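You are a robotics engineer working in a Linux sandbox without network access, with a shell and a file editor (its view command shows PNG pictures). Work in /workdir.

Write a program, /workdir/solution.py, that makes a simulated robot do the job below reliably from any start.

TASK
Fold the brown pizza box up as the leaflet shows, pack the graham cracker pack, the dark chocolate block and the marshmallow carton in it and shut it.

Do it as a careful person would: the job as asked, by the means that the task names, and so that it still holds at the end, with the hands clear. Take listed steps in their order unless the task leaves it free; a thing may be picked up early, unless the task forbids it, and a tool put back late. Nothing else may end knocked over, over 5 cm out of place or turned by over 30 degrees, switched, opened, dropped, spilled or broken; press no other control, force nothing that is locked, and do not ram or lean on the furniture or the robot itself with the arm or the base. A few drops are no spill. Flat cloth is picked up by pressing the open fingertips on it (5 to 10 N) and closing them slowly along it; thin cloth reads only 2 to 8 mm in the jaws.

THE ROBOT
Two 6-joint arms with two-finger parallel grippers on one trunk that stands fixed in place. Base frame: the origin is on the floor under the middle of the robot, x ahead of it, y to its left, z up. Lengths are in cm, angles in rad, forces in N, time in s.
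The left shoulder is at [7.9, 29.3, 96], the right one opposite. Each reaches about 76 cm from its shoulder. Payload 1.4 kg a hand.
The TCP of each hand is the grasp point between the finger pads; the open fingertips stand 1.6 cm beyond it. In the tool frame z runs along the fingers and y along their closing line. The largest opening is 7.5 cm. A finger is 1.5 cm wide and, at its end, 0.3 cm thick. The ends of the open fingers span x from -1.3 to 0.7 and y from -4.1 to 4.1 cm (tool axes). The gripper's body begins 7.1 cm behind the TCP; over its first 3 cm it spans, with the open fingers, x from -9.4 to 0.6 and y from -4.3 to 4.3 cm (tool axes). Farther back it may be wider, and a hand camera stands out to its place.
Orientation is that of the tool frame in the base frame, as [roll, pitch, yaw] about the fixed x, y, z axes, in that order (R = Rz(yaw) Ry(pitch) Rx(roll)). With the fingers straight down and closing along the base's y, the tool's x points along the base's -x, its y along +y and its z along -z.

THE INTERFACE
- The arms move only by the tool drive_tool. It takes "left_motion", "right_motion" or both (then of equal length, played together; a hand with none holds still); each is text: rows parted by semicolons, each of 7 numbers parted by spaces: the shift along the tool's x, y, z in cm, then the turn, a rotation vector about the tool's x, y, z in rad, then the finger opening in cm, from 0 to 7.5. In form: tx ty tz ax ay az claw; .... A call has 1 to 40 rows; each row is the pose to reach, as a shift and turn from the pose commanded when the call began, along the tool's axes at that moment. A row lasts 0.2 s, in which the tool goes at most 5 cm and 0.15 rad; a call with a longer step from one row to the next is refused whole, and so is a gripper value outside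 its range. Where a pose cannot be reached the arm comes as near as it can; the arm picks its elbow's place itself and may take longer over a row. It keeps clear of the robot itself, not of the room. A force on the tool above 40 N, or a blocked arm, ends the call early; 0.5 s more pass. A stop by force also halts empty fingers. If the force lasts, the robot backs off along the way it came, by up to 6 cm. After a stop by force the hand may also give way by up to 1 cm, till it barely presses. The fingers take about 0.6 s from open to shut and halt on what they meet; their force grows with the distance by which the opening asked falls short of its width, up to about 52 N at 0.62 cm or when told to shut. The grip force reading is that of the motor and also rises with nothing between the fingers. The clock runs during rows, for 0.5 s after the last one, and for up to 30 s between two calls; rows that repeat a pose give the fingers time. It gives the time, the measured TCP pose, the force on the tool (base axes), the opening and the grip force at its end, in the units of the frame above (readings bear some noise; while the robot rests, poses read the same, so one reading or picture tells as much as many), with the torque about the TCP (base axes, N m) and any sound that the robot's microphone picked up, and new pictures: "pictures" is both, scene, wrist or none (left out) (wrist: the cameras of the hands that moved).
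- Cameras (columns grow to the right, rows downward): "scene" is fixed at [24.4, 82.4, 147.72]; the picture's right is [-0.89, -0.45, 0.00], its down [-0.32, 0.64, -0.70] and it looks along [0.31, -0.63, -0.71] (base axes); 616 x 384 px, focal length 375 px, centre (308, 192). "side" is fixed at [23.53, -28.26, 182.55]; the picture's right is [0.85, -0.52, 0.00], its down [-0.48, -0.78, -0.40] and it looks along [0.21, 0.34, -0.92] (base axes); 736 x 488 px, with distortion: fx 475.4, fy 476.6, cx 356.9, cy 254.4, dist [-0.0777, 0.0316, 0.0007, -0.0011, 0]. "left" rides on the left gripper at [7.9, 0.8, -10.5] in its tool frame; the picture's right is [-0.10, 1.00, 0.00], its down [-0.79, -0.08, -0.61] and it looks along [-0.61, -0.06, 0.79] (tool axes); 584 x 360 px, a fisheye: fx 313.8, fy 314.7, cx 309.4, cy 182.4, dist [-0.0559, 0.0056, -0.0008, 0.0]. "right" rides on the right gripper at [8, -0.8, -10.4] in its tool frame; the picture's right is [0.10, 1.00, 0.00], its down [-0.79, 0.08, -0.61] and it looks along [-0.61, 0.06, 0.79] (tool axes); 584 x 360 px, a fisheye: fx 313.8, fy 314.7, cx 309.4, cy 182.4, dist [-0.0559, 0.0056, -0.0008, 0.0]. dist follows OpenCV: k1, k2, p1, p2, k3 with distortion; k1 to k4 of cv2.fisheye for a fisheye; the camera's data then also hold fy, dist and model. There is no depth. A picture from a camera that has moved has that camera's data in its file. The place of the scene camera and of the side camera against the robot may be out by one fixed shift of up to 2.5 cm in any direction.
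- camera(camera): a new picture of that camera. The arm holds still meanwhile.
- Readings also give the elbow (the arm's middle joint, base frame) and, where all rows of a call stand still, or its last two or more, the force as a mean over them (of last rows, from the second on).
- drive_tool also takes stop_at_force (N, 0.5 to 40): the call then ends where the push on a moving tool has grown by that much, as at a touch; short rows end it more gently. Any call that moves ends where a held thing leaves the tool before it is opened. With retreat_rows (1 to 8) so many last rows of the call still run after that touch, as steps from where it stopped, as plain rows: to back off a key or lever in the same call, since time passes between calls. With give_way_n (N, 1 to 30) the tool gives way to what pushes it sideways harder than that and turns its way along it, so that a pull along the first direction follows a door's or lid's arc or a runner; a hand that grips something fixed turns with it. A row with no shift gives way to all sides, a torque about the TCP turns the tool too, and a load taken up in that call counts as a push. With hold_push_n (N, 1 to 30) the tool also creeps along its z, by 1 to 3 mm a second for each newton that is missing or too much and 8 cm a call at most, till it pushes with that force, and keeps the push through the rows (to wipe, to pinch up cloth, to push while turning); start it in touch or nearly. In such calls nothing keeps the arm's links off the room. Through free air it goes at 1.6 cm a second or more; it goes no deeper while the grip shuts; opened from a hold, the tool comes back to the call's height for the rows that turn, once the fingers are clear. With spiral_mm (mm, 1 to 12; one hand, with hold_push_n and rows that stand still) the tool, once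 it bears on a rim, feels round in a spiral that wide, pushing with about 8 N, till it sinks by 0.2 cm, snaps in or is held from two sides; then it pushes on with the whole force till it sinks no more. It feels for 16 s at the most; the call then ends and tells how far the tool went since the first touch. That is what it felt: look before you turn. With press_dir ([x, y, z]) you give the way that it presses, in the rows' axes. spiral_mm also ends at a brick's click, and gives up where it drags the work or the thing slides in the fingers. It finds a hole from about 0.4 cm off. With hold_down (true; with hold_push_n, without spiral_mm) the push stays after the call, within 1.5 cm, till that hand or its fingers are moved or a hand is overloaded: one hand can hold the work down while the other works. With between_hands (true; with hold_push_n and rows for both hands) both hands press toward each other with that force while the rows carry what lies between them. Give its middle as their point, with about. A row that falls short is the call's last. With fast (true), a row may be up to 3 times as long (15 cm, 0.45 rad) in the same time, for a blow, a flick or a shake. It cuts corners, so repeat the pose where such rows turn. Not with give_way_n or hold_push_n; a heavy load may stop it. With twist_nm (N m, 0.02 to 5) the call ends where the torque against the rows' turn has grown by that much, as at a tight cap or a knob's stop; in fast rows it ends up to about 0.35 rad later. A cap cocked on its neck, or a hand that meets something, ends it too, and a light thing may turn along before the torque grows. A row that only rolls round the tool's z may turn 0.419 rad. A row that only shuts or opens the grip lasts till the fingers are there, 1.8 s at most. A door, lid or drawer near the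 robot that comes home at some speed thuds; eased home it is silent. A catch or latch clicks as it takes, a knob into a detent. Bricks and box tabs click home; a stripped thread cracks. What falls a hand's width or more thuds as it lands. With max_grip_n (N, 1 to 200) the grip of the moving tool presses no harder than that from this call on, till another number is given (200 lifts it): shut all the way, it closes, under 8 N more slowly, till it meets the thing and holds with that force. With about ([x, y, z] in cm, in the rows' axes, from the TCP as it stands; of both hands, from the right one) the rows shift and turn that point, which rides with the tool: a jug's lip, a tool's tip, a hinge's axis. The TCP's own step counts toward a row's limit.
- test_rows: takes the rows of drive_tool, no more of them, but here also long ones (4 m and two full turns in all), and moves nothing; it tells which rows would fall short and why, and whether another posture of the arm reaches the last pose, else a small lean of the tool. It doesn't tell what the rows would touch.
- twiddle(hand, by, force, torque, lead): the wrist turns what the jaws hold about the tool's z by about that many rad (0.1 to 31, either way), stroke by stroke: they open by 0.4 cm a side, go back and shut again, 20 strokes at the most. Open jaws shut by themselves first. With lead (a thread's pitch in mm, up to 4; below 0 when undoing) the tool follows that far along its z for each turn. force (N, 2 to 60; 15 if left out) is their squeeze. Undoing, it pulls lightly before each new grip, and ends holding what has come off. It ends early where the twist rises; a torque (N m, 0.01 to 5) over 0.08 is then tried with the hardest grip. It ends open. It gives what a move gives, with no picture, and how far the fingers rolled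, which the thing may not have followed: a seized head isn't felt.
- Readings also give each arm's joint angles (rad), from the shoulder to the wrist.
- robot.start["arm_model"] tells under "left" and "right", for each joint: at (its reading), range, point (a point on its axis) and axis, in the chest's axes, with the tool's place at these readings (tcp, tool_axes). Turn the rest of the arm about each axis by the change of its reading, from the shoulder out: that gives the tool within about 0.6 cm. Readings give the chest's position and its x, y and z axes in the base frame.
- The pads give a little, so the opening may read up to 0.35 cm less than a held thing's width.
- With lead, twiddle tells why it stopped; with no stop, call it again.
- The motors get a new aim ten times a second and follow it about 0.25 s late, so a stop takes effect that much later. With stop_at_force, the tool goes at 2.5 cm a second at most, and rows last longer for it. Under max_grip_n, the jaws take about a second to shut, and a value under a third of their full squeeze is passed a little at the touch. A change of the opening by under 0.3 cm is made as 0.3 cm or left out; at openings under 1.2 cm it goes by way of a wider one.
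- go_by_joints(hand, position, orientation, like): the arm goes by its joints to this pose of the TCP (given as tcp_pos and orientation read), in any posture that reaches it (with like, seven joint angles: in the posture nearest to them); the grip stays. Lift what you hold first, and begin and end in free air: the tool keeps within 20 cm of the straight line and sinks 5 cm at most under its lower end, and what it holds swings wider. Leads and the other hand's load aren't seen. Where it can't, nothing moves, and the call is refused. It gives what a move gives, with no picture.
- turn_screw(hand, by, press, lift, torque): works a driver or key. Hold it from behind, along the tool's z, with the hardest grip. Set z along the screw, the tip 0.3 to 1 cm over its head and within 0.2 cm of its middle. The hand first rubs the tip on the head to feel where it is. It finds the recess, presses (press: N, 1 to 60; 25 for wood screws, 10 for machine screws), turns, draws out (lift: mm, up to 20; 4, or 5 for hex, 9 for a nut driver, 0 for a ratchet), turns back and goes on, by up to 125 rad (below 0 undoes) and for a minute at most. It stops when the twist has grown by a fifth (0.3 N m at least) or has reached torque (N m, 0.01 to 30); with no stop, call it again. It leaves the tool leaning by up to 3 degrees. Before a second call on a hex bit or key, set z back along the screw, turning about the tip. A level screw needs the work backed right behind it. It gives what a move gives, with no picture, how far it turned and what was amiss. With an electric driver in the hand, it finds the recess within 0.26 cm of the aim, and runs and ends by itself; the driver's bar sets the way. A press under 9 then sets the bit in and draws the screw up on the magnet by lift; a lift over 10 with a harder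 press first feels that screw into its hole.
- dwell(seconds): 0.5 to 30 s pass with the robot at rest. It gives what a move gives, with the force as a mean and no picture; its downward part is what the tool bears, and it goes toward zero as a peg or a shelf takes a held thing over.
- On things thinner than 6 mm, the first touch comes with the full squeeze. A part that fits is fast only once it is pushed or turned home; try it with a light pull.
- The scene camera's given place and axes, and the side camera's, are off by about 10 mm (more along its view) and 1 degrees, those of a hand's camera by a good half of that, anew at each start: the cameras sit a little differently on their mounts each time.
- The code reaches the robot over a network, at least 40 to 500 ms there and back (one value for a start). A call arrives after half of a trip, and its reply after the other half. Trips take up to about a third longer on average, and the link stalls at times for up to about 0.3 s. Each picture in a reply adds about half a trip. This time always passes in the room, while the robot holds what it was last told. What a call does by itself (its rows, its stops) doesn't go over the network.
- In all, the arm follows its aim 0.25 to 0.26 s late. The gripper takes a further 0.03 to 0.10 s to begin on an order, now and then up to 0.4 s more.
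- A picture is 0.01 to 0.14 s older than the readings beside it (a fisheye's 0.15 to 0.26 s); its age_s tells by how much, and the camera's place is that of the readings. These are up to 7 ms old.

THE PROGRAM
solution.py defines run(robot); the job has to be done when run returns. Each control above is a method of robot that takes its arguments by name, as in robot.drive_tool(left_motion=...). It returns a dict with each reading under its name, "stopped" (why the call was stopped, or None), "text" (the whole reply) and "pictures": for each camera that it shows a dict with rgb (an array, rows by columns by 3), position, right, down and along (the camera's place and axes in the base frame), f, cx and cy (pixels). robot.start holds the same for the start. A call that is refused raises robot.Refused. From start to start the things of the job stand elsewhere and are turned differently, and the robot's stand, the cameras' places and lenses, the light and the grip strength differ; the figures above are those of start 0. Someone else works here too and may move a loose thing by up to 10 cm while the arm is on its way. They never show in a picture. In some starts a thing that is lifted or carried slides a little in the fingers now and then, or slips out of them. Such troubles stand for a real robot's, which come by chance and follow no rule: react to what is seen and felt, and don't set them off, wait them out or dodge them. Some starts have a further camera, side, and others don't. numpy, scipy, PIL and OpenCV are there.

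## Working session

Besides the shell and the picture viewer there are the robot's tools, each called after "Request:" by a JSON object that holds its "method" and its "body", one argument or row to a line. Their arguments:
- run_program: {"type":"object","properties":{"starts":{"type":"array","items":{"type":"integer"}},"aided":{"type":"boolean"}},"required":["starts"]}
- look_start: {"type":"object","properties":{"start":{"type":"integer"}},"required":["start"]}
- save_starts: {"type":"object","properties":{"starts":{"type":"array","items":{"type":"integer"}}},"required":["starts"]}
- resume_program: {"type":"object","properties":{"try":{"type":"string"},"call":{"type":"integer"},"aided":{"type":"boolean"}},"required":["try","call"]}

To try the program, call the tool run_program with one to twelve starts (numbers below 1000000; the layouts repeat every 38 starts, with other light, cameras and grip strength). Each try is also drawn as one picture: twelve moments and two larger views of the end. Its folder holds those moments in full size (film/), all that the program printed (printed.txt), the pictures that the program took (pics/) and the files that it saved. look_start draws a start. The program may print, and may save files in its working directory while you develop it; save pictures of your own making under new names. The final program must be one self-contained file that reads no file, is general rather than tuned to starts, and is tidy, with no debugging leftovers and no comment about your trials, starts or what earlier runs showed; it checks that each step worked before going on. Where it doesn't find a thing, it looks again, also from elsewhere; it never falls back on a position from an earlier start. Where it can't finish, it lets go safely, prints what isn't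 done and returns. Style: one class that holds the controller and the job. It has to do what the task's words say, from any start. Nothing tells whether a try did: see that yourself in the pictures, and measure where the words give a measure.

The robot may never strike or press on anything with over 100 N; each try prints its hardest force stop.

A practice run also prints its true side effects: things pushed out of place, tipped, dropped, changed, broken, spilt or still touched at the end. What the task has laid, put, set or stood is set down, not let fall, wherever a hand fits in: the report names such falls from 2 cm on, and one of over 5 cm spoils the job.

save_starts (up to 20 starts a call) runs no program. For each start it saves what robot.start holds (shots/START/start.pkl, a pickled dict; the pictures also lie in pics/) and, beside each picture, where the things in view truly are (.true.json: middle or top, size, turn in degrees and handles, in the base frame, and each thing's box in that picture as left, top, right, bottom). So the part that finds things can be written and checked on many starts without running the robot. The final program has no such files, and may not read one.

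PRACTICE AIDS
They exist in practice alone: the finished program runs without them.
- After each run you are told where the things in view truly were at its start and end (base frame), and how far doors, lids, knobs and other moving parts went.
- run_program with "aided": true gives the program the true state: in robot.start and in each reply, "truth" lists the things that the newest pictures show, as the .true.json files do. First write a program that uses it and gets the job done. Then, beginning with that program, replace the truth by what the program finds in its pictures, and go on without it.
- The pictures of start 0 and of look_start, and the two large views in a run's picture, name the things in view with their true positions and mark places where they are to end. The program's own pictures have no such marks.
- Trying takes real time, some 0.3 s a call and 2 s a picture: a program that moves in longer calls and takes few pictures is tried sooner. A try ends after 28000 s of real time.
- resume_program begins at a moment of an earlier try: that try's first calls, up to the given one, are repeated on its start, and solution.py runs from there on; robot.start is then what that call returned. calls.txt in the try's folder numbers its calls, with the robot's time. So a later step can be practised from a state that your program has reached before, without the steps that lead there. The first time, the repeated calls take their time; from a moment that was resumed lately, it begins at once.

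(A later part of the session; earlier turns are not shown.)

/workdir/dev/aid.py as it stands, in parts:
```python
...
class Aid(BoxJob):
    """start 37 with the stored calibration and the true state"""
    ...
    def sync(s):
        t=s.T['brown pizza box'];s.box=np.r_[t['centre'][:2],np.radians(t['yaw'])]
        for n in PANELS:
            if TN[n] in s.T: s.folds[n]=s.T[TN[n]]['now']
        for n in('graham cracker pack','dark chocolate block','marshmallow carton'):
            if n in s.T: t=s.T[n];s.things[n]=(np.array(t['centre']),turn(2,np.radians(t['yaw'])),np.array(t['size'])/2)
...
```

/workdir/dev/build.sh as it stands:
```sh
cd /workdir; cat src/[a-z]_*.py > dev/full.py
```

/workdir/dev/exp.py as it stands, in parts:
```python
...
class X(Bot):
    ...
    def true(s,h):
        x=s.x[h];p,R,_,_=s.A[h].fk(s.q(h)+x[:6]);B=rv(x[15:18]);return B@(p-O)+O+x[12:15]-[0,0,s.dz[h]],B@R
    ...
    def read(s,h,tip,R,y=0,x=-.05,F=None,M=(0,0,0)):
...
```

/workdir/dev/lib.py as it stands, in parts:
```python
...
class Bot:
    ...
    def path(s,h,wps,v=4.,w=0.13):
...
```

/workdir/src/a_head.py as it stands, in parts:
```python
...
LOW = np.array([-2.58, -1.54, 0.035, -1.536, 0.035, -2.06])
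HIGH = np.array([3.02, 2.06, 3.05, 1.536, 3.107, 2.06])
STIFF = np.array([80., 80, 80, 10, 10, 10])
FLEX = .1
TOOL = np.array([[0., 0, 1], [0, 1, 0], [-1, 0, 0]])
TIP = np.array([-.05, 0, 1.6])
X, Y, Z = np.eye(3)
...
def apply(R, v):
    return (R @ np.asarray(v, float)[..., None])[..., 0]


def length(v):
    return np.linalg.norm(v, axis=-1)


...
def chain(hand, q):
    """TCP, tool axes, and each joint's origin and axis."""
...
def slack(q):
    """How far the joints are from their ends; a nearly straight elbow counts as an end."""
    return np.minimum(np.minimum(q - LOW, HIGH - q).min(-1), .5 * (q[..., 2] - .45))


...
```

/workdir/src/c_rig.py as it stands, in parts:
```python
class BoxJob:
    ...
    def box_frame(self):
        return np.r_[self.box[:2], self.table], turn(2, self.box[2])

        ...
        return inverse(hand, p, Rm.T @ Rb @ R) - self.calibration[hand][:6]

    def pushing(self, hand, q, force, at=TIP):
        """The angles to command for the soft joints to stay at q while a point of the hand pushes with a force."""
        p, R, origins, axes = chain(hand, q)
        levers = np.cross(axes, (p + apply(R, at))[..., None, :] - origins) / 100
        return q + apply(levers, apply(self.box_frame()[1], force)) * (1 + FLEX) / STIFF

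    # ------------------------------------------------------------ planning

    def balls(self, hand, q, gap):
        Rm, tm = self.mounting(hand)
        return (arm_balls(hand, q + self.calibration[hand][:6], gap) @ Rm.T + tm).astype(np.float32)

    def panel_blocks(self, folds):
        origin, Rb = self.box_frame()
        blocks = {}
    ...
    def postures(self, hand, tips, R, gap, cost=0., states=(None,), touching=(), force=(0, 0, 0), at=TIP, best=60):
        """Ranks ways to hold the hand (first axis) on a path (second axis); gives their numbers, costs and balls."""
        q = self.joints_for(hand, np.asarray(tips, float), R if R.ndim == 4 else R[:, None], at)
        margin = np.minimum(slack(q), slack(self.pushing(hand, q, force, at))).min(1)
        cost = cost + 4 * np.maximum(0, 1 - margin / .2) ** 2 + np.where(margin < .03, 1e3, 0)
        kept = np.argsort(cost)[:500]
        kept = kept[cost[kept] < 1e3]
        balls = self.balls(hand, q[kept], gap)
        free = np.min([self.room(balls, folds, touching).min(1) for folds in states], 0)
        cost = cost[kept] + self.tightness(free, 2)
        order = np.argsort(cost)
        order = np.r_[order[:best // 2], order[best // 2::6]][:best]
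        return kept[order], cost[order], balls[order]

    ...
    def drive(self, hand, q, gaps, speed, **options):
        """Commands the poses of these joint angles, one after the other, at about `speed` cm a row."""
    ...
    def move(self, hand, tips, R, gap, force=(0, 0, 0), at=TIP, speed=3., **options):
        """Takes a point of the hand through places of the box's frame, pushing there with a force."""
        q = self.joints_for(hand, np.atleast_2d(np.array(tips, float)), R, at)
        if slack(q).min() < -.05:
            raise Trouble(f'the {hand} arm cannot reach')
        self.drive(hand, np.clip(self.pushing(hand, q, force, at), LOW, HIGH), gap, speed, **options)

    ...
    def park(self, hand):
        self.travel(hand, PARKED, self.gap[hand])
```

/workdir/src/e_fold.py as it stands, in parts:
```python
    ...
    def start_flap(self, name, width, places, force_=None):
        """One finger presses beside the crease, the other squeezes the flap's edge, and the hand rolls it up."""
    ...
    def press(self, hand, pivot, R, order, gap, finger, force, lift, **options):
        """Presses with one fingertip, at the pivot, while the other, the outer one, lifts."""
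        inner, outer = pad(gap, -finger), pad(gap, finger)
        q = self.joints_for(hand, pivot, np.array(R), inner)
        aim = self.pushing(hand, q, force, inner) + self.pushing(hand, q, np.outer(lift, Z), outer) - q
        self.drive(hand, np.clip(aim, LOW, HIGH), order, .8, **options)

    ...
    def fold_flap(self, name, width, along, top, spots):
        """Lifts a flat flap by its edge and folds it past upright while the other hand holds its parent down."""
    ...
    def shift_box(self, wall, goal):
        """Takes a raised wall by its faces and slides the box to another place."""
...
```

```bash
cd /workdir; cat dev/vis.py; cat dev/t12.py; cat dev/cam.py; ls view | head -50; python3 -c "
import json
t=json.load(open('shots/37/pics/000_side.true.json'))
for x in t: print(x)
"
```

```text
from lib import *
from cam import project
from scipy.optimize import least_squares
from scipy.ndimage import map_coordinates
HALF=.15
def mir(P): return [(-x,y) for x,y in P][::-1]
def flipy(P): return [(x,-y) for x,y in P][::-1]
SIDE=[(8.65,-8.82),(14.15,-8.82),(14.15,8.82),(8.65,8.82)]
EAR=[(8.95,8.82),(14.0,8.82),(14.0,12.9),(13.1,14.7),(8.95,14.7)]
WING=[(8.17,15.3),(9.3,15.75),(10.9,17.1),(12.2,18.9),(12.95,20.6),(12.95,29.7),(8.17,31.4)]
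PANELS={
 'base':(None,(0,0),(1,0),[(-8.65,-9.15),(8.65,-9.15),(8.65,9.15),(-8.65,9.15)]),
 'ls':('base',(-8.65,0),(0,1),mir(SIDE)),'rs':('base',(8.65,0),(0,-1),SIDE),
 'lfe':('ls',(0,-8.82),(-1,0),mir(flipy(EAR))),'rfe':('rs',(0,-8.82),(-1,0),flipy(EAR)),
 'lbe':('ls',(0,8.82),(1,0),mir(EAR)),'rbe':('rs',(0,8.82),(1,0),EAR),
 'fw':('base',(0,-9.15),(-1,0),[(-8.75,-14.66),(8.75,-14.66),(8.75,-9.15),(-8.75,-9.15)]),
 'wt':('fw',(0,-14.66),(-1,0),[(-8.3,-15.34),(8.3,-15.34),(8.3,-14.66),(-8.3,-14.66)]),
 'iw':('wt',(0,-15.34),(-1,0),[(-8.2,-20.75),(8.2,-20.75),(8.3,-15.34),(-8.3,-15.34)]),
 'bw':('base',(0,9.16),(1,0),[(-8.75,9.16),(8.75,9.16),(8.75,14.67),(-8.75,14.67)]),
 'l':('bw',(0,14.67),(1,0),[(-8.3,14.67),(8.3,14.67),(8.3,32.0),(-8.3,32.0)]),
 'llw':('l',(-8.17,0),(0,1),mir(WING)),'rlw':('l',(8.17,0),(0,-1),WING),
 'lf':('l',(0,32.0),(1,0),[(-7.7,32.0),(7.7,32.0),(6.6,36.8),(-6.6,36.8)])}
def frames(ang):
    F={}
    for n,(par,pv,ax,_) in PANELS.items():
        if par is None: F[n]=(np.eye(3),np.array([0,0,HALF]));continue
        R=rv(np.r_[ax,0]*np.radians(ang.get(n,0)));p=np.r_[pv,0.];R0,t0=F[par]
        F[n]=(R0@R,t0+R0@(p-R@p))
    return F
def samples(step=.5):
    S=[]
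    for n,(_,_,_,poly) in PANELS.items():
        P=np.array(poly,float)
        for k,(a,b) in enumerate(zip(P,np.roll(P,-1,0))):
            L=np.linalg.norm(b-a);d=(b-a)/L;m=max(1,int(L/step))
            for t in (np.arange(m)+.5)/m: S.append((n,k,*(a+(b-a)*t),d[1],-d[0]))
    return S
S=samples();SN=np.array([s[0] for s in S]);SK=np.array([s[1] for s in S]);SP=np.array([s[2:4] for s in S]);SO=np.array([s[4:6] for s in S])
def inside(poly,Q,m=0.):
    P=np.array(poly,float);D=np.roll(P,-1,0)-P;N=np.c_[D[:,1],-D[:,0]];N/=np.linalg.norm(N,axis=1)[:,None]
    return (Q@N.T-(P*N).sum(1)).max(-1)<m
FREE=~np.any([inside(p[3],SP+.6*SO,.1) for p in PANELS.values()],0)
def moved(cam,x,about=None):
    R=rv(x[3:6]);c=dict(cam);p=np.asarray(cam['position'])
    c['position']=p+x[:3] if about is None else about+R@(p-about)+x[:3]
    for k in('right','down','along'): c[k]=R@cam[k]
    return c
def feats(rgb):
    f=cv2.GaussianBlur(rgb.astype(np.float32),(0,0),.7)
    return np.log(f[...,0]+12),(f[...,0]-f[...,2])/(f.sum(-1)+20)
def fit_flat(cam,c,Rb,widths=(45,30,16,8,4,3),verbose=False):
    L,C=feats(cam['rgb']);H,Wd=L.shape
    P=c+np.c_[SP[FREE],np.full(FREE.sum(),.3)]@Rb.T;O=np.c_[SO[FREE],np.zeros(FREE.sum())]@Rb.T
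    T=np.cross([0,0,1.],O);x=np.zeros(6);about=np.asarray(cam['position'])+cam['along']*14
    for w in widths:
        cm=moved(cam,x,about);uv=project(cm,P);t=project(cm,P+.05*T)-uv;t/=np.linalg.norm(t,axis=1)[:,None]
        n=np.c_[t[:,1],-t[:,0]];n*=np.sign(((project(cm,P+.05*O)-uv)*n).sum(1))[:,None]
        s=np.arange(-w-5,w+5.01,.5);G=uv[:,None]+s[None,:,None]*n[:,None]
        sm=lambda I:np.mean([map_coordinates(I,[G[...,1]+k*t[:,1:2],G[...,0]+k*t[:,0:1]],order=1,cval=np.nan) for k in(-1.5,0,1.5)],0)
        l,ch=sm(L),sm(C);i=np.arange(10,len(s)-10)
        g=np.nan_to_num((l[:,i-2]-l[:,i+2])*(ch[:,i-6]>.07)*(ch[:,i+10]<-.03)*(ch[:,i-10]>.07))
        k=g.argmax(1).clip(1,len(i)-2);r=np.arange(len(k));a,b_,c_=g[r,k-1],g[r,k],g[r,k+1]
        ok=(b_>.1)&(a>0)&(c_>0)&((P-cm['position'])@cm['along']>3)
        off=s[i][k]+.25*np.clip((a-c_)/np.minimum(a-2*b_+c_,-1e-6),-1,1)
        tgt=uv+off[:,None]*n
        f=lambda x:np.r_[((project(moved(cam,x,about),P[ok])-tgt[ok])*n[ok]).sum(1)/max(.5,w/8),x[:3]/2,x[3:]/.1]
        sol=least_squares(f,x,loss='cauchy',x_scale=[1,1,1,.05,.05,.05]);x=sol.x
    res=np.full(len(P),np.nan);res[ok]=sol.fun[:-6]*.5
    return moved(cam,x,about),res,tgt,np.linalg.inv(sol.jac.T@sol.jac)
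def apexes(cam,guess,r=34):
    f=cv2.GaussianBlur(cam['rgb'].astype(np.float32),(0,0),.6).max(-1);out=[]
    for u,v in guess.astype(int):
        w=f[v-r:v+r+14,u-r:u+r];w=cv2.resize(w,None,fx=4,fy=4,interpolation=cv2.INTER_CUBIC)
        th,_=cv2.threshold(w.clip(0,255).astype(np.uint8),0,255,cv2.THRESH_OTSU)
        n,lab,st,_=cv2.connectedComponentsWithStats((w<th).astype(np.uint8))
        k=[i for i in range(1,n) if st[i,1]+st[i,3]==w.shape[0] and st[i,1]>4]
        if not k: out.append([np.nan]*2);continue
        m=lab==max(k,key=lambda i:st[i,4]);top=np.argmax(m.sum(1)>=8)
        out.append([u-r+(np.nonzero(m[top+6])[0].mean()+.5)/4-.5,v-r+(top+.5)/4-.5])
    return np.array(out)
def overlay(cam,c,Rb,ang,sc=1,col=(255,0,0),im=None):
    if im is None: im=cv2.resize(cam['rgb'],None,fx=sc,fy=sc,interpolation=cv2.INTER_CUBIC)
    F=frames(ang)
    for n in PANELS:
        R,t=F[n];P=c+(np.c_[SP[SN==n],np.zeros((SN==n).sum())]@R.T+t)@Rb.T
        P=P[(P-cam['position'])@cam['along']>1]
        for u in project(cam,P)*sc+(sc-1)/2:
            if np.abs(u).max()<1e4: cv2.circle(im,tuple(np.round(u).astype(int)),1 if sc>1 else 0,col,-1)
    return im
def edges(ang,eye):
    F=frames(ang);P=np.zeros((len(SN),3));O=P.copy();T=P.copy()
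    for n,(R,t) in F.items():
        m=SN==n;side=np.sign((eye-(R@np.r_[SP[m].mean(0),0]+t))@R[:,2])
        P[m]=np.c_[SP[m],np.full(m.sum(),side*HALF)]@R.T+t;O[m]=SO[m]@R[:,:2].T;T[m]=np.cross(R[:,2],O[m])
    vis=np.ones(len(P),bool)
    for n,(R,t) in F.items():
        a=(eye-t)@R;b=(P-t)@R;s=a[2]/(a[2]-b[:,2]+1e-9);Q=a[:2]+s[:,None]*(b[:,:2]-a[:2])
        vis&=~((SN!=n)&(s>0)&(s<.99)&inside(PANELS[n][3],Q,.1))
    return P,O,T,vis
def fit_cam(cam,c,Rb,ang,widths=(30,16,8,4,3),prior=(1,.03)):
    L,C=feats(cam['rgb']);x=np.zeros(6);about=np.asarray(cam['position'])+cam['along']*14
    P,O,T,vis=edges(ang,(cam['position']-c)@Rb);P=c+P[vis]@Rb.T;O=O[vis]@Rb.T;T=T[vis]@Rb.T
    for w in widths:
        cm=moved(cam,x,about);uv=project(cm,P);t=project(cm,P+.05*T)-uv;t/=np.linalg.norm(t,axis=1)[:,None]
        n=np.c_[t[:,1],-t[:,0]];n*=np.sign(((project(cm,P+.05*O)-uv)*n).sum(1))[:,None]
        s=np.arange(-w-5,w+5.01,.5);G=uv[:,None]+s[None,:,None]*n[:,None]
        sm=lambda I:np.mean([map_coordinates(I,[G[...,1]+k*t[:,1:2],G[...,0]+k*t[:,0:1]],order=1,cval=np.nan) for k in(-1.5,0,1.5)],0)
        l,ch=sm(L),sm(C);i=np.arange(10,len(s)-10)
        g=np.nan_to_num((l[:,i-2]-l[:,i+2])*(ch[:,i-6]>.07)*(ch[:,i+10]<-.03)*(ch[:,i-10]>.07))
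        k=g.argmax(1).clip(1,len(i)-2);r=np.arange(len(k));a,b_,c_=g[r,k-1],g[r,k],g[r,k+1]
        ok=(b_>.1)&(a>0)&(c_>0)&((P-cm['position'])@cm['along']>3)&FREE[vis]
        off=s[i][k]+.25*np.clip((a-c_)/np.minimum(a-2*b_+c_,-1e-6),-1,1)
        tgt=uv+off[:,None]*n
        f=lambda x:np.r_[((project(moved(cam,x,about),P[ok])-tgt[ok])*n[ok]).sum(1)/max(1.,w/4),x[:3]/prior[0],x[3:]/prior[1]]
        sol=least_squares(f,x,loss='cauchy',x_scale=[1,1,1,.05,.05,.05]);x=sol.x
    return moved(cam,x,about),ok.sum(),np.median(np.abs(sol.fun))
import sys; sys.path.insert(0,'dev')
from exp0 import *
import glob
data,st=pickle.load(open('dev/cal37.pkl','rb'))
out,st2=pickle.load(open('runs/012_start37/out.pkl','rb'))
print('rgb' in data[0]['cam'])
t=st2['truth'][0];c=np.array([*t['centre'][:2],74.]);Rb=Rz(t['yaw'])
P0=c+np.c_[SP[FREE],np.full(FREE.sum(),.3)]@Rb.T;O0=np.c_[SO[FREE],np.zeros(FREE.sum())]@Rb.T;T0=np.cross([0,0,1.],O0)
def measure(cam,w):
    L,C=feats(cam['rgb']);P,O,T=P0,O0,T0
    uv=project(cam,P);t=project(cam,P+.05*T)-uv;t/=np.linalg.norm(t,axis=1)[:,None]
    n=np.c_[t[:,1],-t[:,0]];n*=np.sign(((project(cam,P+.05*O)-uv)*n).sum(1))[:,None]
    s=np.arange(-w-5,w+5.01,.5);G=uv[:,None]+s[None,:,None]*n[:,None]
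    sm=lambda I:np.mean([map_coordinates(I,[G[...,1]+k*t[:,1:2],G[...,0]+k*t[:,0:1]],order=1,cval=np.nan) for k in(-1.5,0,1.5)],0)
    l,ch=sm(L),sm(C);i=np.arange(10,len(s)-10)
    g=np.nan_to_num((l[:,i-2]-l[:,i+2])*(ch[:,i-6]>.07)*(ch[:,i+10]<-.03)*(ch[:,i-10]>.07))
    k=g.argmax(1).clip(1,len(i)-2);r=np.arange(len(k));a,b_,c_=g[r,k-1],g[r,k],g[r,k+1]
    ok=(b_>.1)&(a>0)&(c_>0)&((P-cam['position'])@cam['along']>3)&(((cam['position']-P)*O).sum(1)<0)
    off=s[i][k]+.25*np.clip((a-c_)/np.minimum(a-2*b_+c_,-1e-6),-1,1)
    return P[ok],(uv+off[:,None]*n)[ok],n[ok]
def grav(A,q):
    p,R,P,Ax=A.fk(q);ms=[(1.3,(P[1]+P[2])/2,2),(.9,(P[2]+P[3])/2,3),(.4,P[3],3),(.4,P[4],5),(.8,p+R@[-4,0,-12],6)]
    return np.array([sum(np.cross(x-P[j],[0,0,-m*.098])@Ax[j] for m,x,k in ms if j<k) for j in range(6)])
CAL={}
for h in('left','right'):
  A=Arm(st['arm_model'][h]);D=[d for d in data if d['h']==h]+([o for o in out][::2] if h=='left' else [])
  qm=np.mean([d['q'] for d in D],0)
  for d in D: d['G']=grav(A,d['q']);d['fk']=A.fk(d['q'])
  def camof(d,x):
    q=d['q'];dq=x[:6]+x[18:24]*d['G']+x[24:30]*(q-qm)+x[30:36]*(q-qm)**2
    p0,R0,_,_=d['fk'];p1,R1,_,_=A.fk(q+dq);cam=d['cam'];p,R=d['pose'];dR=R1@R0.T;Rt=dR@R;pt=p+p1-p0
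    cm=dict(cam);cm['position']=rv(x[15:18])@(pt+Rt@(R.T@(cam['position']-p)+x[6:9])-[6,0,96])+[6,0,96]+x[12:15]
    for k in('right','down','along'): cm[k]=rv(x[15:18])@Rt@rv(x[9:12])@R.T@cam[k]
    return cm
  def sig(level): return np.r_[[.05]*6,[1]*3,[.02]*3,[1 if level>0 else 1e-4]*3,[.02 if level>1 else 1e-6]*3,[.01 if level>2 else 1e-6]*6,[.05 if level>3 else 1e-6]*6,[.05 if level>4 else 1e-6]*6]
  x=np.zeros(36);G=[d for d in D if 'cm' in d and d['n']>90 and d['mad']<.3]
  f=lambda x:np.r_[np.concatenate([np.r_[camof(d,x)['position']-d['cm']['position'],20*(camof(d,x)['along']-d['cm']['along']),20*(camof(d,x)['right']-d['cm']['right'])] for d in G])/.3,x/sig(1)]
  x=least_squares(f,x,x_scale=sig(1),loss='soft_l1').x
  AP=[d for d in D if 'ap' in d and np.isfinite(d['ap']).all()]
  def apres(x):
    r=[]
    for d in AP:
      p,R=d['pose'];cam=d['cam'];cm=dict(cam);cm['position']=R.T@(cam['position']-p)+x[6:9]
      for k in('right','down','along'): cm[k]=rv(x[9:12])@R.T@cam[k]
      r.append((project(cm,[[.7,-d['g']/2-.15,1.6],[.7,d['g']/2+.15,1.6]])-d['ap']).ravel())
    return np.array(r)
  for level,w in((1,16),(3,8),(2,6),(2,4)):
    M=[measure(camof(d,x),w) for d in D];S=sig(level)
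    f=lambda z:np.r_[np.concatenate([((project(camof(d,z*S),m[0])-m[1])*m[2]).sum(1) for d,m in zip(D,M)])/4.,apres(z*S).ravel()/3,z]
    sol=least_squares(f,np.clip(x/S,-3,3),loss='soft_l1',max_nfev=8);x=sol.x*S;r=4*sol.fun[:-36-4*len(AP)]
    print(h,level,len(r),'rms %.2f mad %.2f'%(r.std(),np.median(np.abs(r))*1.48),'dq',np.degrees(x[:6]),'m',x[6:9],np.degrees(x[9:12]),'b',x[12:15],np.degrees(x[15:18]),'sag',np.degrees(x[18:24]),'lin',x[24:30]*100,x[30:36]*100,flush=True)
  print(np.c_[[d['g'] for d in AP],apres(x)][:8]);CAL[h]=x
pickle.dump(CAL,open('dev/x37.pkl','wb'))
import json,pickle,glob,numpy as np,cv2
def project(cam,P):
    P=np.asarray(P,float)-np.asarray(cam['position'])
    x=P@np.asarray(cam['right']);y=P@np.asarray(cam['down']);z=P@np.asarray(cam['along'])
    f=cam['f'];fy=cam.get('fy',f);m=cam.get('model')
    if m=='fisheye':
        r=np.hypot(x,y)+1e-12;t=np.arctan2(r,z);k=cam['dist']
        td=t*(1+k[0]*t**2+k[1]*t**4+k[2]*t**6+k[3]*t**8)
        u=x/r*td;v=y/r*td
    else:
        u=x/z;v=y/z
        if m is not None:
            k1,k2,p1,p2,k3=cam['dist'];r2=u*u+v*v;g=1+k1*r2+k2*r2**2+k3*r2**3
            u,v=u*g+2*p1*u*v+p2*(r2+2*u*u),v*g+p1*(r2+2*v*v)+2*p2*u*v
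    return np.stack([cam['cx']+f*u,cam['cy']+fy*v],-1)
def truth(s):
    T={}
    for f in glob.glob(f'shots/{s}/pics/*.true.json'):
        for t in json.load(open(f))['things']: T[t['name']]=t
    return T
def start(s): return pickle.load(open(f'shots/{s}/start.pkl','rb'))
def rectify(cam,c,a,xr,yr,res,z=74.3):
    X,Y=np.meshgrid(np.arange(xr[0],xr[1],res),np.arange(yr[0],yr[1],res),indexing='ij')
    P=np.stack([c[0]+np.cos(a)*X-np.sin(a)*Y,c[1]+np.sin(a)*X+np.cos(a)*Y,np.full_like(X,z)],-1)
    uv=project(cam,P).astype(np.float32)
    return cv2.remap(cam['rgb'],uv[...,0],uv[...,1],cv2.INTER_CUBIC)
a.png
b.png
blank.png
time_s
things
```

View /workdir/start0/pics/000_scene.png

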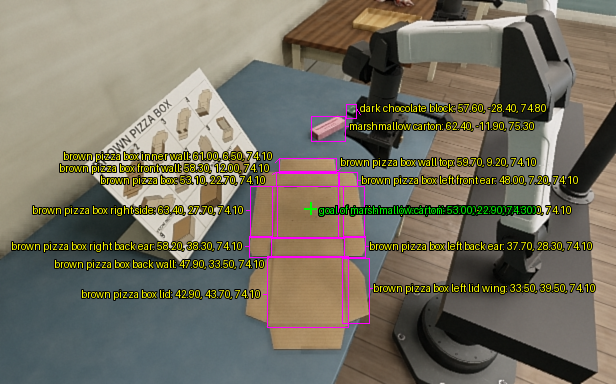

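```bash
cd /workdir; python3 -c "
import json
t=json.load(open('shots/37/pics/000_side.true.json'))
for x in t['things']: print(json.dumps(x)[:420])
"; ls runs | tail -12; cat runs/030*/log.txt | cut -c1-170
```

```text
{"name": "brown pizza box", "centre": [46.6, 2.2, 74.1], "size": [17.3, 18.3, 0.3], "yaw": 2.0, "tilt": 0, "foot_top_z": [74.0, 74.3], "box": [324, 278, 435, 386]}
{"name": "graham cracker pack", "centre": [22.1, -27.0, 75.1], "size": [12.5, 5.4, 2.2], "yaw": -92.0, "tilt": 0, "foot_top_z": [74.0, 76.2], "box": [183, 219, 248, 256]}
{"name": "brown pizza box inside", "top": [46.6, 2.4, 74.3], "size": [14.6, 14.6], "yaw": 2.0}
{"name": "dark chocolate block", "centre": [40.6, -22.0, 74.8], "size": [11.0, 3.8, 1.7], "yaw": -162.0, "tilt": 0, "foot_top_z": [74.0, 75.7], "box": [230, 294, 273, 352]}
{"name": "marshmallow carton", "centre": [40.9, -37.2, 75.3], "size": [12.0, 3.8, 2.6], "yaw": -142.0, "tilt": 0, "foot_top_z": [74.0, 76.6], "box": [145, 310, 204, 366]}
{"name": "brown pizza box left side", "centre": [35.2, 1.8, 74.1], "moves": "turns", "axis": [-0.03, 1.0, 0.0], "pivot": [38.0, 1.9, 74.1], "now": -0.0, "shut_open": [90.0, 0.0], "box": [320, 253, 412, 297]}
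{"name": "brown pizza box left front ear", "centre": [35.6, -9.9, 74.1], "handles": [[36.8, -12.1, 74.1]], "moves": "turns", "axis": [-1.0, -0.03, 0.0], "pivot": [35.4, -7.0, 74.1], "now": -0.0, "shut_open": [90.0, 0.0], "box": [292, 272, 325, 303]}
{"name": "brown pizza box left back ear", "centre": [34.9, 13.6, 74.1], "handles": [[35.9, 15.9, 74.1]], "moves": "turns", "axis": [1.0, 0.03, 0.0], "pivot": [34.9, 10.7, 74.1], "now": 0.0, "shut_open": [90.0, 0.0], "box": [406, 250, 440, 277]}
{"name": "brown pizza box front wall", "centre": [47.0, -9.7, 74.1], "moves": "turns", "axis": [-1.0, -0.03, 0.0], "pivot": [46.9, -7.0, 74.1], "now": -0.0, "shut_open": [90.0, 0.0], "box": [297, 298, 342, 393]}
{"name": "brown pizza box wall top", "centre": [47.1, -12.8, 74.1], "moves": "turns", "axis": [-1.0, -0.03, 0.0], "pivot": [47.1, -12.5, 74.1], "now": -0.0, "shut_open": [90.0, 0.0], "box": [294, 305, 313, 391]}
{"name": "brown pizza box inner wall", "centre": [47.2, -15.9, 74.1], "handles": [[47.2, -17.8, 74.1]], "moves": "turns", "axis": [-1.0, -0.03, 0.0], "pivot": [47.1, -13.2, 74.1], "now": -0.0, "shut_open": [90.0, 0.0], "box": [268, 306, 310, 395]}
{"name": "brown pizza box back wall", "centre": [46.3, 14.1, 74.1], "moves": "turns", "axis": [1.0, 0.03, 0.0], "pivot": [46.4, 11.3, 74.1], "now": -0.0, "shut_open": [90.0, 0.0], "box": [414, 273, 463, 365]}
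{"name": "brown pizza box left lid wing", "centre": [35.6, 25.5, 74.1], "handles": [[33.8, 26.8, 74.1]], "moves": "turns", "axis": [-0.03, 1.0, 0.0], "pivot": [37.8, 25.3, 74.1], "now": 0.0, "shut_open": [90.0, 0.0], "box": [443, 238, 519, 275]}
{"name": "brown pizza box right side", "centre": [58.1, 2.5, 74.1], "moves": "turns", "axis": [0.03, -1.0, 0.0], "pivot": [55.3, 2.4, 74.1], "now": -0.0, "shut_open": [90.0, 0.0], "box": [344, 365, 441, 414]}
{"name": "brown pizza box right front ear", "centre": [58.4, -9.2, 74.1], "handles": [[58.0, -11.5, 74.1]], "moves": "turns", "axis": [-1.0, -0.03, 0.0], "pivot": [58.4, -6.3, 74.1], "now": -0.0, "shut_open": [90.0, 0.0], "box": [313, 387, 349, 418]}
{"name": "brown pizza box lid", "centre": [46.0, 25.5, 74.1], "moves": "turns", "axis": [1.0, 0.03, 0.0], "pivot": [46.2, 16.8, 74.1], "now": 0.0, "shut_open": [90.0, 0.0], "box": [441, 257, 546, 357]}
021_start37
022_start37
023_start37
024_start37
025_start37
026_start37
027_start37
028_start37
029_start37
030_start37
031_start37
032_start37
near side start 0.8 right [-7.45 -4.    0.3 ] 0.0 10.0 1.0
r land 2.7 at [-7.4 -3.9  0.5] F 0 0 3 g7.5 | 46.6 2.2 y2 t0 
r level 1.5 at [-7.6 -3.6  0.1] F 7 3 27 g7.5 | 46.6 2.2 y2 t0 
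r shut 1.3 at [-7.7 -3.8  0. ] F 0 1 30 g6.8 | 46.5 2.1 y2 t0 
r light 1.6 at [-7.9 -3.6  0.1] F 2 1 25 g6.7 | 46.5 2.1 y2 t0 
r roll -8.6 at [-7.6 -3.8  0.4] F -2 2 25 g6.6 | 46.5 2.1 y2 t0 ns=12
r roll -16.4 at [-7.5 -3.8  0.4] F 2 4 25 g6.5 | 46.5 2.1 y2 t0 ns=22
r roll -22.7 at [-7.6 -3.8  0.4] F -1 2 25 g6.3 | 46.5 2.1 y2 t0 ns=29
r roll -30.8 at [-8.3 -3.9  0.3] F -4 -1 24 g5.1 | 46.5 2.1 y2 t0 ns=32
r back at [-11.7  -3.9   1.5] F 2 2 24 g5.1 | 46.5 2.1 y2 t0 ns=23
r left at [-11.5  -3.7   8.5] F 5 3 -2 g7.5 | 46.7 2.2 y2 t0 ns=10
near side cost 4.3 right 1.0 [10. 20. 25.] [4.  3.  0.3] [-0.21  0.37  0.91] [-0.98 -0.04 -0.21]
r edge at [-14.3  -0.1   0.8] F -6 -1 1 g5.0 | 46.7 2.2 y2 t0 ns=10
r 18 [-13.93   0.     1.31] at [-14.2  -0.2   1.4] F -7 -2 -4 g5.1 | 46.7 2.2 y2 t0 ns=17
r 30 [-13.46   0.     2.31] at [-13.7  -0.2   2.4] F -9 -3 -2 g5.1 | 46.7 2.2 y2 t0 ns=30
r 55 [-11.85   0.     3.96] at [-10.3   0.1   4.7] F -5 0 -3 g5.0 | 46.7 2.2 y2 t0 ns=74
r 70 [-10.63   0.     4.55] at [-9.   0.1  5.1] F -8 -3 -2 g5.0 | 46.7 2.2 y2 t0 ns=91
r 80 [-9.66  0.    4.01] at [-7.3  0.2  4.9] F -3 1 0 g5.0 | 46.7 2.2 y2 t0 ns=109
r 90 [-9.05  0.    3.75] at [-6.8  0.2  4.6] F -5 -1 2 g5.0 | 46.7 2.2 y2 t0 ns=117
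r 110 [-7.84  0.    3.69] at [-5.9  0.2  4.1] F -5 0 -1 g5.0 | 46.7 2.2 y2 t0 ns=130
r 120 [-7.28  0.    3.52] at [-5.4  0.2  4. ] F -7 -2 4 g5.0 | 46.7 2.2 y2 t0 ns=135 nfe=-1 nbe=-1
r 135 [-6.46  0.    3.05] at [-5.1  0.3  3.7] F -8 -1 6 g5.0 | 46.7 2.2 y2 t0 ns=139 nfe=-8 nbe=-8
r done at [-8.8  0.3 10. ] F -1 -1 -1 g5.0 | 46.7 2.2 y2 t0 ns=77 nfe=-1 nbe=-1
shift 0.0 left 0.0 -90.0 0.0
l gripped at [-8.8 -0.1  3.1] F 4 -4 -1 g1.7 | 47.0 2.2 y2 t0 ns=78 nfe=-1 nbe=-1
l moved at [-17.5   8.6   3.2] F 2 -2 0 g0.3 | 37.8 10.3 y-1 t0 ns=88 nfe=-1 nbe=-1
l left at [-9.4  0.2  9.7] F -1 2 -2 g4.5 | 37.7 10.3 y-1 t0 ns=77 nfe=-1 nbe=-1
far side start 0.2 left [7.45 0.   0.3 ] 0.0 10.0 1.0
l land 1.9 at [ 7.7 -0.   0.5] F -2 1 0 g7.5 | 37.7 10.3 y-1 t0 ns=77 nfe=-1 nbe=-1
l level 2.7 at [7.3 0.1 0.5] F -3 0 31 g7.5 | 37.7 10.3 y-1 t0 ns=77 nfe=-1 nbe=-1
l shut 3.3 at [7.3 0.2 0.4] F -1 0 33 g6.3 | 37.8 10.3 y-1 t0 ns=77 nfe=-1 nbe=-1
l light 1.2 at [ 7.6 -0.1  0.8] F -2 0 29 g6.3 | 37.8 10.3 y-1 t0 ns=77 fs=2 nfe=-1 nbe=-1
l roll -11.2 at [ 7.8 -0.1  0.7] F -1 0 25 g6.3 | 37.8 10.3 y-1 t0 ns=77 fs=16 nfe=-1 nbe=-1
l roll -19.0 at [7.9 0.1 0.6] F 0 -1 26 g6.2 | 37.9 10.3 y-1 t0 ns=77 fs=25 nfe=-1 nbe=-1
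l roll -26.5 at [8.4 0.1 0.5] F 0 -1 22 g5.3 | 37.8 10.3 y-1 t0 ns=77 fs=29 nfe=-1 nbe=-1
   >> stops so far: 1
   >> stopped in row 3 (left hand): the arm was blocked (hand on something outside); the commanded pose is now the measured one
l STOP at [11.3  0.   1.7] F 1 -1 -1 g3.7 | 38.0 10.3 y0 t0 ns=77 fs=9 nfe=-1 nbe=-1
q left [ 0.    0.11  0.08  0.26 -0.08  0.05]
```

```bash
cd /workdir; ls pics view runs/030*; cat runs/030*/calls.txt | cut -c1-100 | tail -22; cat dev/t20.py dev/t14.py
```

```text
pics:

runs/030_start37:
calls.txt
film
film.png
log.txt
o01.png
pics
printed.txt
solution.py

view:
a.png
b.png
blank.png
30 63.6 s drive_tool
31 64.7 s drive_tool
32 66.1 s drive_tool
33 66.4 s camera
34 70.4 s drive_tool
35 71.8 s drive_tool
36 74.1 s drive_tool
37 79.3 s drive_tool
38 84.2 s drive_tool
39 85.6 s drive_tool
40 87.4 s drive_tool
41 90.8 s drive_tool
42 92.5 s drive_tool
43 95.3 s drive_tool
44 96.8 s drive_tool
45 100.6 s drive_tool
46 103.0 s drive_tool
47 104.7 s drive_tool
48 107.6 s drive_tool
49 109.3 s drive_tool
50 111.3 s drive_tool
51 113.1 s drive_tool
from aid import *
import time
b=BoxJob(Fake())
for box in ((46.6,2.2,0),(53,22,.45),(52,26,.6),(50,12,-.5),(44,10,0),(39,9,0),(36,15,0),(31,14,0),(30,7,.5)):
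    b.box=np.array(box,float)
    for n in('near side','far side'):
        t=time.time();r=b.plan_flap(n,5.5,0*Y,135,np.array([(3,0,0),(6,0,.3),(4,3,.5),(4,-3,.5)])*[1 if n[0]=='n' else -1,1,1])
        print(box,n,'%.1f'%r[0],*([r[1],r[3],np.array(r[6]),r[4][:2],-r[5][:,2]] if len(r)>1 else []),'%.1fs'%(time.time()-t))
import sys; sys.path.insert(0,'dev')
from vis import *
from cam import *
ims=[];rows=[]
for s in range(38):
    T=truth(s);st=start(s);b=T['brown pizza box'];c=np.array(b['centre'][:2]);a=np.radians(b['yaw']);R=Rz(b['yaw'])[:2,:2]
    res=.5;blue=0;seen=0
    for n in('scene','side'):
        im=rectify(st['pictures'][n],[0,0],0,(0,100),(-70,90),res,74.).astype(float);ch=(im[...,0]-im[...,2])/(im.sum(-1)+20)
        blue=blue+((ch<-.05)&(im[...,2]>im[...,1]*.97)&(im.sum(-1)>120))
    m=cv2.morphologyEx((blue>0).astype(np.uint8),cv2.MORPH_OPEN,np.ones((5,5)));n_,lab,stt,_=cv2.connectedComponentsWithStats(m)
    m=np.isin(lab,[i for i in range(1,n_) if stt[i,4]>600]);P=np.argwhere(m)*res+[0,-70]
    box=cv2.approxPolyDP(cv2.convexHull(P.astype(np.float32)),1.5,True)[:,0]
    im=np.full((200,300,3),255,np.uint8);px=lambda Q:np.round(np.c_[170-2*Q[:,1],190-2*Q[:,0]]).astype(np.int32)
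    u=px(P);u=u[(u>=0).all(1)&(u[:,0]<300)&(u[:,1]<200)];im[u[:,1],u[:,0]]=(255,220,200);cv2.polylines(im,[px(box)],True,(255,0,0))
    for p in PANELS.values(): cv2.polylines(im,[px(np.array(p[3])@R.T+c)],True,(30,90,160))
    for n,t in T.items():
        if n.split()[0] in('graham','dark','marshmallow','leaflet'):
            Q=np.array([[1,1],[1,-1],[-1,-1],[-1,1]])*np.array(t['size'][:2])/2@Rz(t['yaw'])[:2,:2].T+t['centre'][:2];cv2.polylines(im,[px(Q)],True,(0,140,0))
    for y in(30,-30): cv2.circle(im,tuple(px(np.array([[6,y]]))[0]),100,(0,0,255));cv2.circle(im,tuple(px(np.array([[6,y]]))[0]),3,(0,0,255))
    cv2.putText(im,str(s),(3,14),0,.5,(0,0,0));ims.append(im)
    E=[(box[i],box[(i+1)%len(box)]) for i in range(len(box))];e=min([e for e in E if (e[0][1]-c[1])*(e[1][1]-c[1])<=0],key=lambda e:(e[0]+e[1])[0]);d=e[1]-e[0];d/=np.linalg.norm(d)*np.sign(d[1]);nn=np.array([d[1],-d[0]])
    it=[((np.array(T[n]['centre'][:2])-c)@R).round() for n in('graham cracker pack','dark chocolate block','marshmallow carton')]
    print(s,c,b['yaw'],'edge yaw %.0f dist0 %.0f box-edge %.0f'%(np.degrees(np.arctan2(nn[1],nn[0])),e[0]@nn,(c-e[0])@nn),'x at y=5: %.0f'%((e[0]@nn-5*nn[1])/nn[0]))
ims+=[ims[0]*0]*2
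M=np.vstack([np.hstack(ims[i:i+5]) for i in range(0,40,5)]);cv2.imwrite('view/a.png',cv2.resize(M,None,fx=.75,fy=.75,interpolation=cv2.INTER_AREA))
```

```bash
cd /workdir; ls runs/030_start37/film; python3 - <<'E'
import cv2
for f in ('view/blank.png','runs/030_start37/o01.png'):
    print(cv2.imread(f).shape)
E
```

```text
00_0s.png
01_6s.png
02_19s.png
03_25s.png
04_37s.png
05_50s.png
06_61s.png
07_72s.png
08_86s.png
09_91s.png
10_103s.png
11_113s.png
(720, 1340, 3)
(360, 584, 3)
```

View /workdir/view/blank.png

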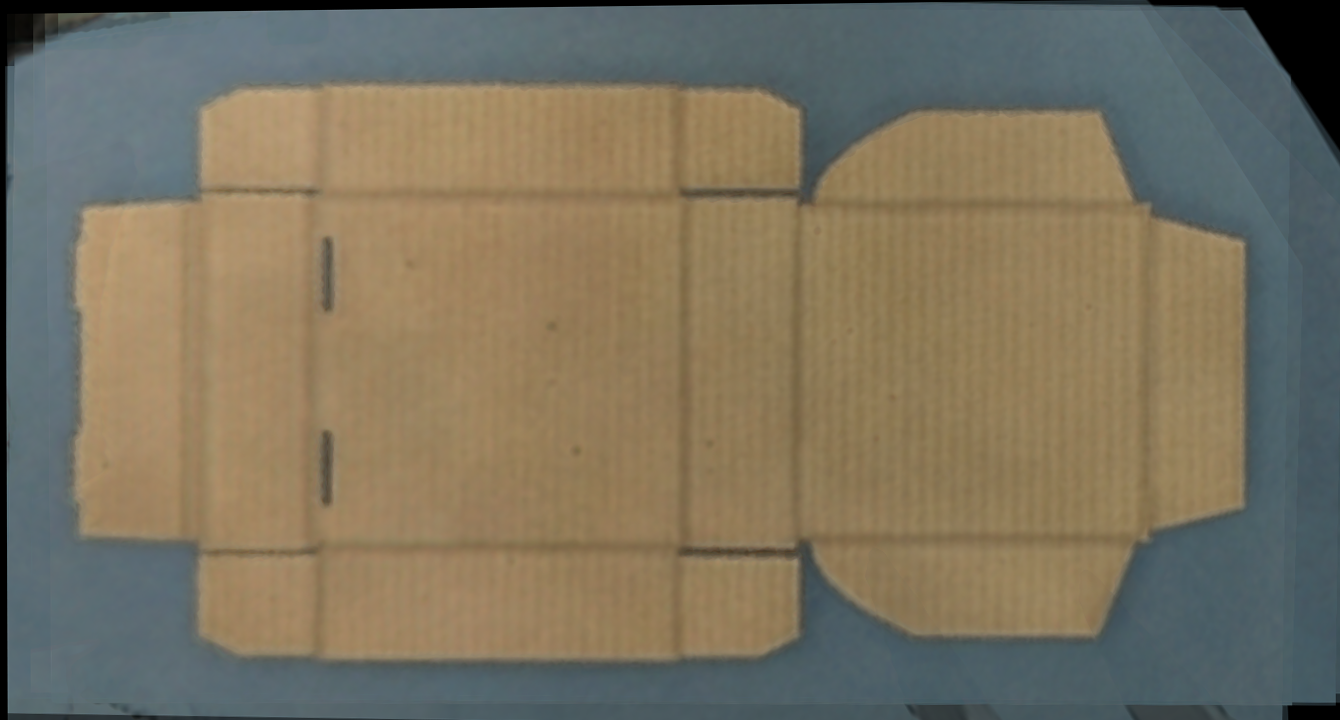

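View /workdir/runs/030_start37/o01.png

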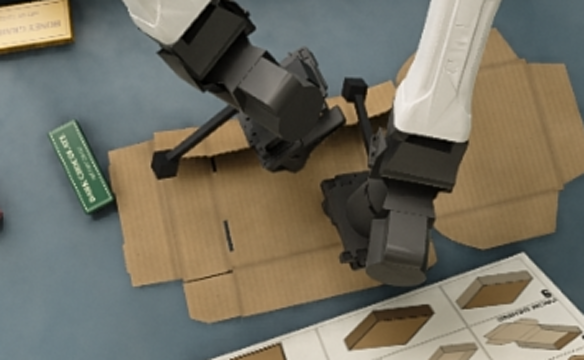

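```bash
cd /workdir; python3 - <<'E'
import re
s=open('src/c_rig.py').read()
old=s[s.index("    def pushing("):s.index("    # ------------------------------------------------------------ planning")]
new='''    def yielding(self, hand, q, force, at=TIP):
        """How far the soft joints give way while a point of the hand pushes with a force."""
        p, R, origins, axes = chain(hand, q)
        levers = np.cross(axes, (p + apply(R, at))[..., None, :] - origins) / 100
        return apply(levers, apply(self.box_frame()[1], force)) * (1 + FLEX) / STIFF

    @staticmethod
    def bearable(hand, q, lead):
        """The share of a lead of the command over the joints that does not count as a blocked arm."""
        return np.minimum(1, MOST_LAG / (length(chain(hand, q + lead)[0] - chain(hand, q)[0]) + 1e-6))

    def leading(self, hand, q, lead):
        return q + lead * self.bearable(hand, q, lead)[..., None]

'''
s=s.replace(old,new)
s=s.replace('''        margin = np.minimum(slack(q), slack(self.pushing(hand, q, force, at))).min(1)
        cost = cost + 4''','''        lead = self.yielding(hand, q, force, at)
        share = self.bearable(hand, q, lead)
        margin = np.minimum(slack(q), slack(q + lead * share[..., None])).min(1)
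        cost = cost + 25 * (1 - share.min(1)) ** 2 + 4''')
s=s.replace("np.clip(self.pushing(hand, q, force, at), LOW, HIGH)","np.clip(self.leading(hand, q, self.yielding(hand, q, force, at)), LOW, HIGH)")
open('src/c_rig.py','w').write(s)
s=open('src/a_head.py').read()
s=s.replace("FLEX = .1\n","FLEX = .1\nMOST_LAG = 11.8\n")
open('src/a_head.py','w').write(s)
s=open('src/e_fold.py').read()
s=s.replace('''        aim = self.pushing(hand, q, force, inner) + self.pushing(hand, q, np.outer(lift, Z), outer) - q
        self.drive(hand, np.clip(aim, LOW, HIGH), order, .8, **options)''','''        lifting = self.yielding(hand, q, np.outer(lift, Z), outer)
        lead = self.yielding(hand, q, force, inner)
        self.drive(hand, np.clip(q + lead * self.bearable(hand, q, lead + lifting)[:, None] + lifting, LOW, HIGH), order, .8, **options)''')
open('src/e_fold.py','w').write(s)
E
bash dev/build.sh
cat > solution.py <<'E'
import sys
sys.path.insert(0,'/workdir/dev')
from aid import *
def run(robot):
    b=Aid(robot)
    b.park('left');b.park('right')
    b.start_flap('near side',5.5,(0,-4,4));b.sync()
    b.fold_flap('near side',5.5,0*Y,135,[(3,0,0),(6,0,.3),(4,3,.5),(4,-3,.5)]);b.sync()
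    b.shift_box('near side',[38,10,0]);b.sync()
    b.start_flap('far side',5.5,(0,-4,4));b.sync()
    b.fold_flap('far side',5.5,0*Y,135,[(-1,0,0),(-3,0,.2),(-2,-4,.5),(-2,4,.5)]);b.sync()
E
```

```text
(no output)
```

Request:
{"method": "run_program", "body": {
  "starts": [37],
  "aided": true
}}

```text
start 37: the program ran to its end; ended at 154 s after 67 calls; force stops 0; side effects: none; picture: runs/033_start37/film.png
truly, at the start (base frame, cm): brown pizza box middle [46.6, 2.2, 74.1], turned 2.0 degrees; graham cracker pack middle [22.1, -27.0, 75.1], turned -92.0 degrees; brown pizza box inside top [46.6, 2.4, 74.3], turned 2.0 degrees; dark chocolate block middle [40.6, -22.0, 74.8], turned -162.0 degrees; marshmallow carton middle [40.9, -37.2, 75.3], turned -142.0 degrees; brown pizza box left side middle [35.2, 1.8, 74.1], turned to -0.0 degrees (shut 90.0, open 0.0); brown pizza box left front ear middle [35.6, -9.9, 74.1], turned to -0.0 degrees (shut 90.0, open 0.0); brown pizza box left back ear middle [34.9, 13.6, 74.1], turned to 0.0 degrees (shut 90.0, open 0.0); brown pizza box front wall middle [47.0, -9.7, 74.1], turned to -0.0 degrees (shut 90.0, open 0.0); brown pizza box wall top middle [47.1, -12.8, 74.1], turned to -0.0 degrees (shut 90.0, open 0.0); brown pizza box inner wall middle [47.2, -15.9, 74.1], turned to -0.0 degrees (shut 90.0, open 0.0); brown pizza box back wall middle [46.3, 14.1, 74.1], turned to -0.0 degrees (shut 90.0, open 0.0); brown pizza box left lid wing middle [35.6, 25.5, 74.1], turned to 0.0 degrees (shut 90.0, open 0.0); brown pizza box right side middle [58.1, 2.5, 74.1], turned to -0.0 degrees (shut 90.0, open 0.0); brown pizza box right front ear middle [58.4, -9.2, 74.1], turned to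 -0.0 degrees (shut 90.0, open 0.0); brown pizza box lid middle [46.0, 25.5, 74.1], turned to 0.0 degrees (shut 90.0, open 0.0)
truly, at the end (base frame, cm): brown pizza box middle [45.0, 3.4, 74.2], turned -5.0 degrees; graham cracker pack middle [22.1, -27.0, 75.1], turned -92.0 degrees; brown pizza box inside top [45.0, 3.5, 74.3], turned -5.0 degrees; dark chocolate block middle [40.6, -22.0, 74.8], turned -163.0 degrees; marshmallow carton middle [40.9, -37.2, 75.3], turned -142.0 degrees; brown pizza box right side middle [56.3, 2.4, 74.2], turned to 0.0 degrees (shut 90.0, open 0.0); brown pizza box left side middle [34.0, 4.3, 75.7], turned to 33.1 degrees (shut 90.0, open 0.0); brown pizza box right front ear middle [55.4, -9.3, 74.2], turned to 0.0 degrees (shut 90.0, open 0.0); brown pizza box back wall middle [45.9, 15.2, 74.1], turned to -0.0 degrees (shut 90.0, open 0.0); brown pizza box front wall middle [44.0, -8.5, 74.2], turned to 0.0 degrees (shut 90.0, open 0.0); brown pizza box left back ear middle [35.0, 16.0, 75.7], turned to 0.0 degrees (shut 90.0, open 0.0); brown pizza box right back ear middle [57.3, 14.1, 74.2], turned to 0.0 degrees (shut 90.0, open 0.0); brown pizza box left front ear middle [33.1, -7.5, 75.7], turned to 0.0 degrees (shut 90.0, open 0.0); brown pizza box wall top middle [43.7, -11.6, 74.2], turned to 0.0 degrees (shut 90.0, open 0.0); leaflet middle [72.5, 8.0, 87.3], turned -83.0 degrees; brown pizza box inner wall middle [43.5, -14.6, 74.2], turned to -0.0 degrees (shut 90.0, open 0.0)
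truly, parts that move: brown pizza box left side turns from 90 (shut) to 0 (open) degrees: -0 at the start, -0 to 78.1 on the way, 33.1 at the end; brown pizza box left front ear turns from 90 (shut) to 0 (open) degrees: -0 at the start, -0 to -0 on the way, 0 at the end; brown pizza box left back ear turns from 90 (shut) to 0 (open) degrees: 0 at the start, 0 to 0 on the way, 0 at the end; brown pizza box front wall turns from 90 (shut) to 0 (open) degrees: -0 at the start, -0 to -0 on the way, 0 at the end; brown pizza box wall top turns from 90 (shut) to 0 (open) degrees: -0 at the start, -0 to -0 on the way, 0 at the end; brown pizza box inner wall turns from 90 (shut) to 0 (open) degrees: -0 at the start, -0 to -0 on the way, -0 at the end; brown pizza box back wall turns from 90 (shut) to 0 (open) degrees: -0 at the start, -0 to -0 on the way, -0 at the end; brown pizza box left lid wing turns from 90 (shut) to 0 (open) degrees: 0 at the start, 0 to 0 on the way, 0 at the end
```

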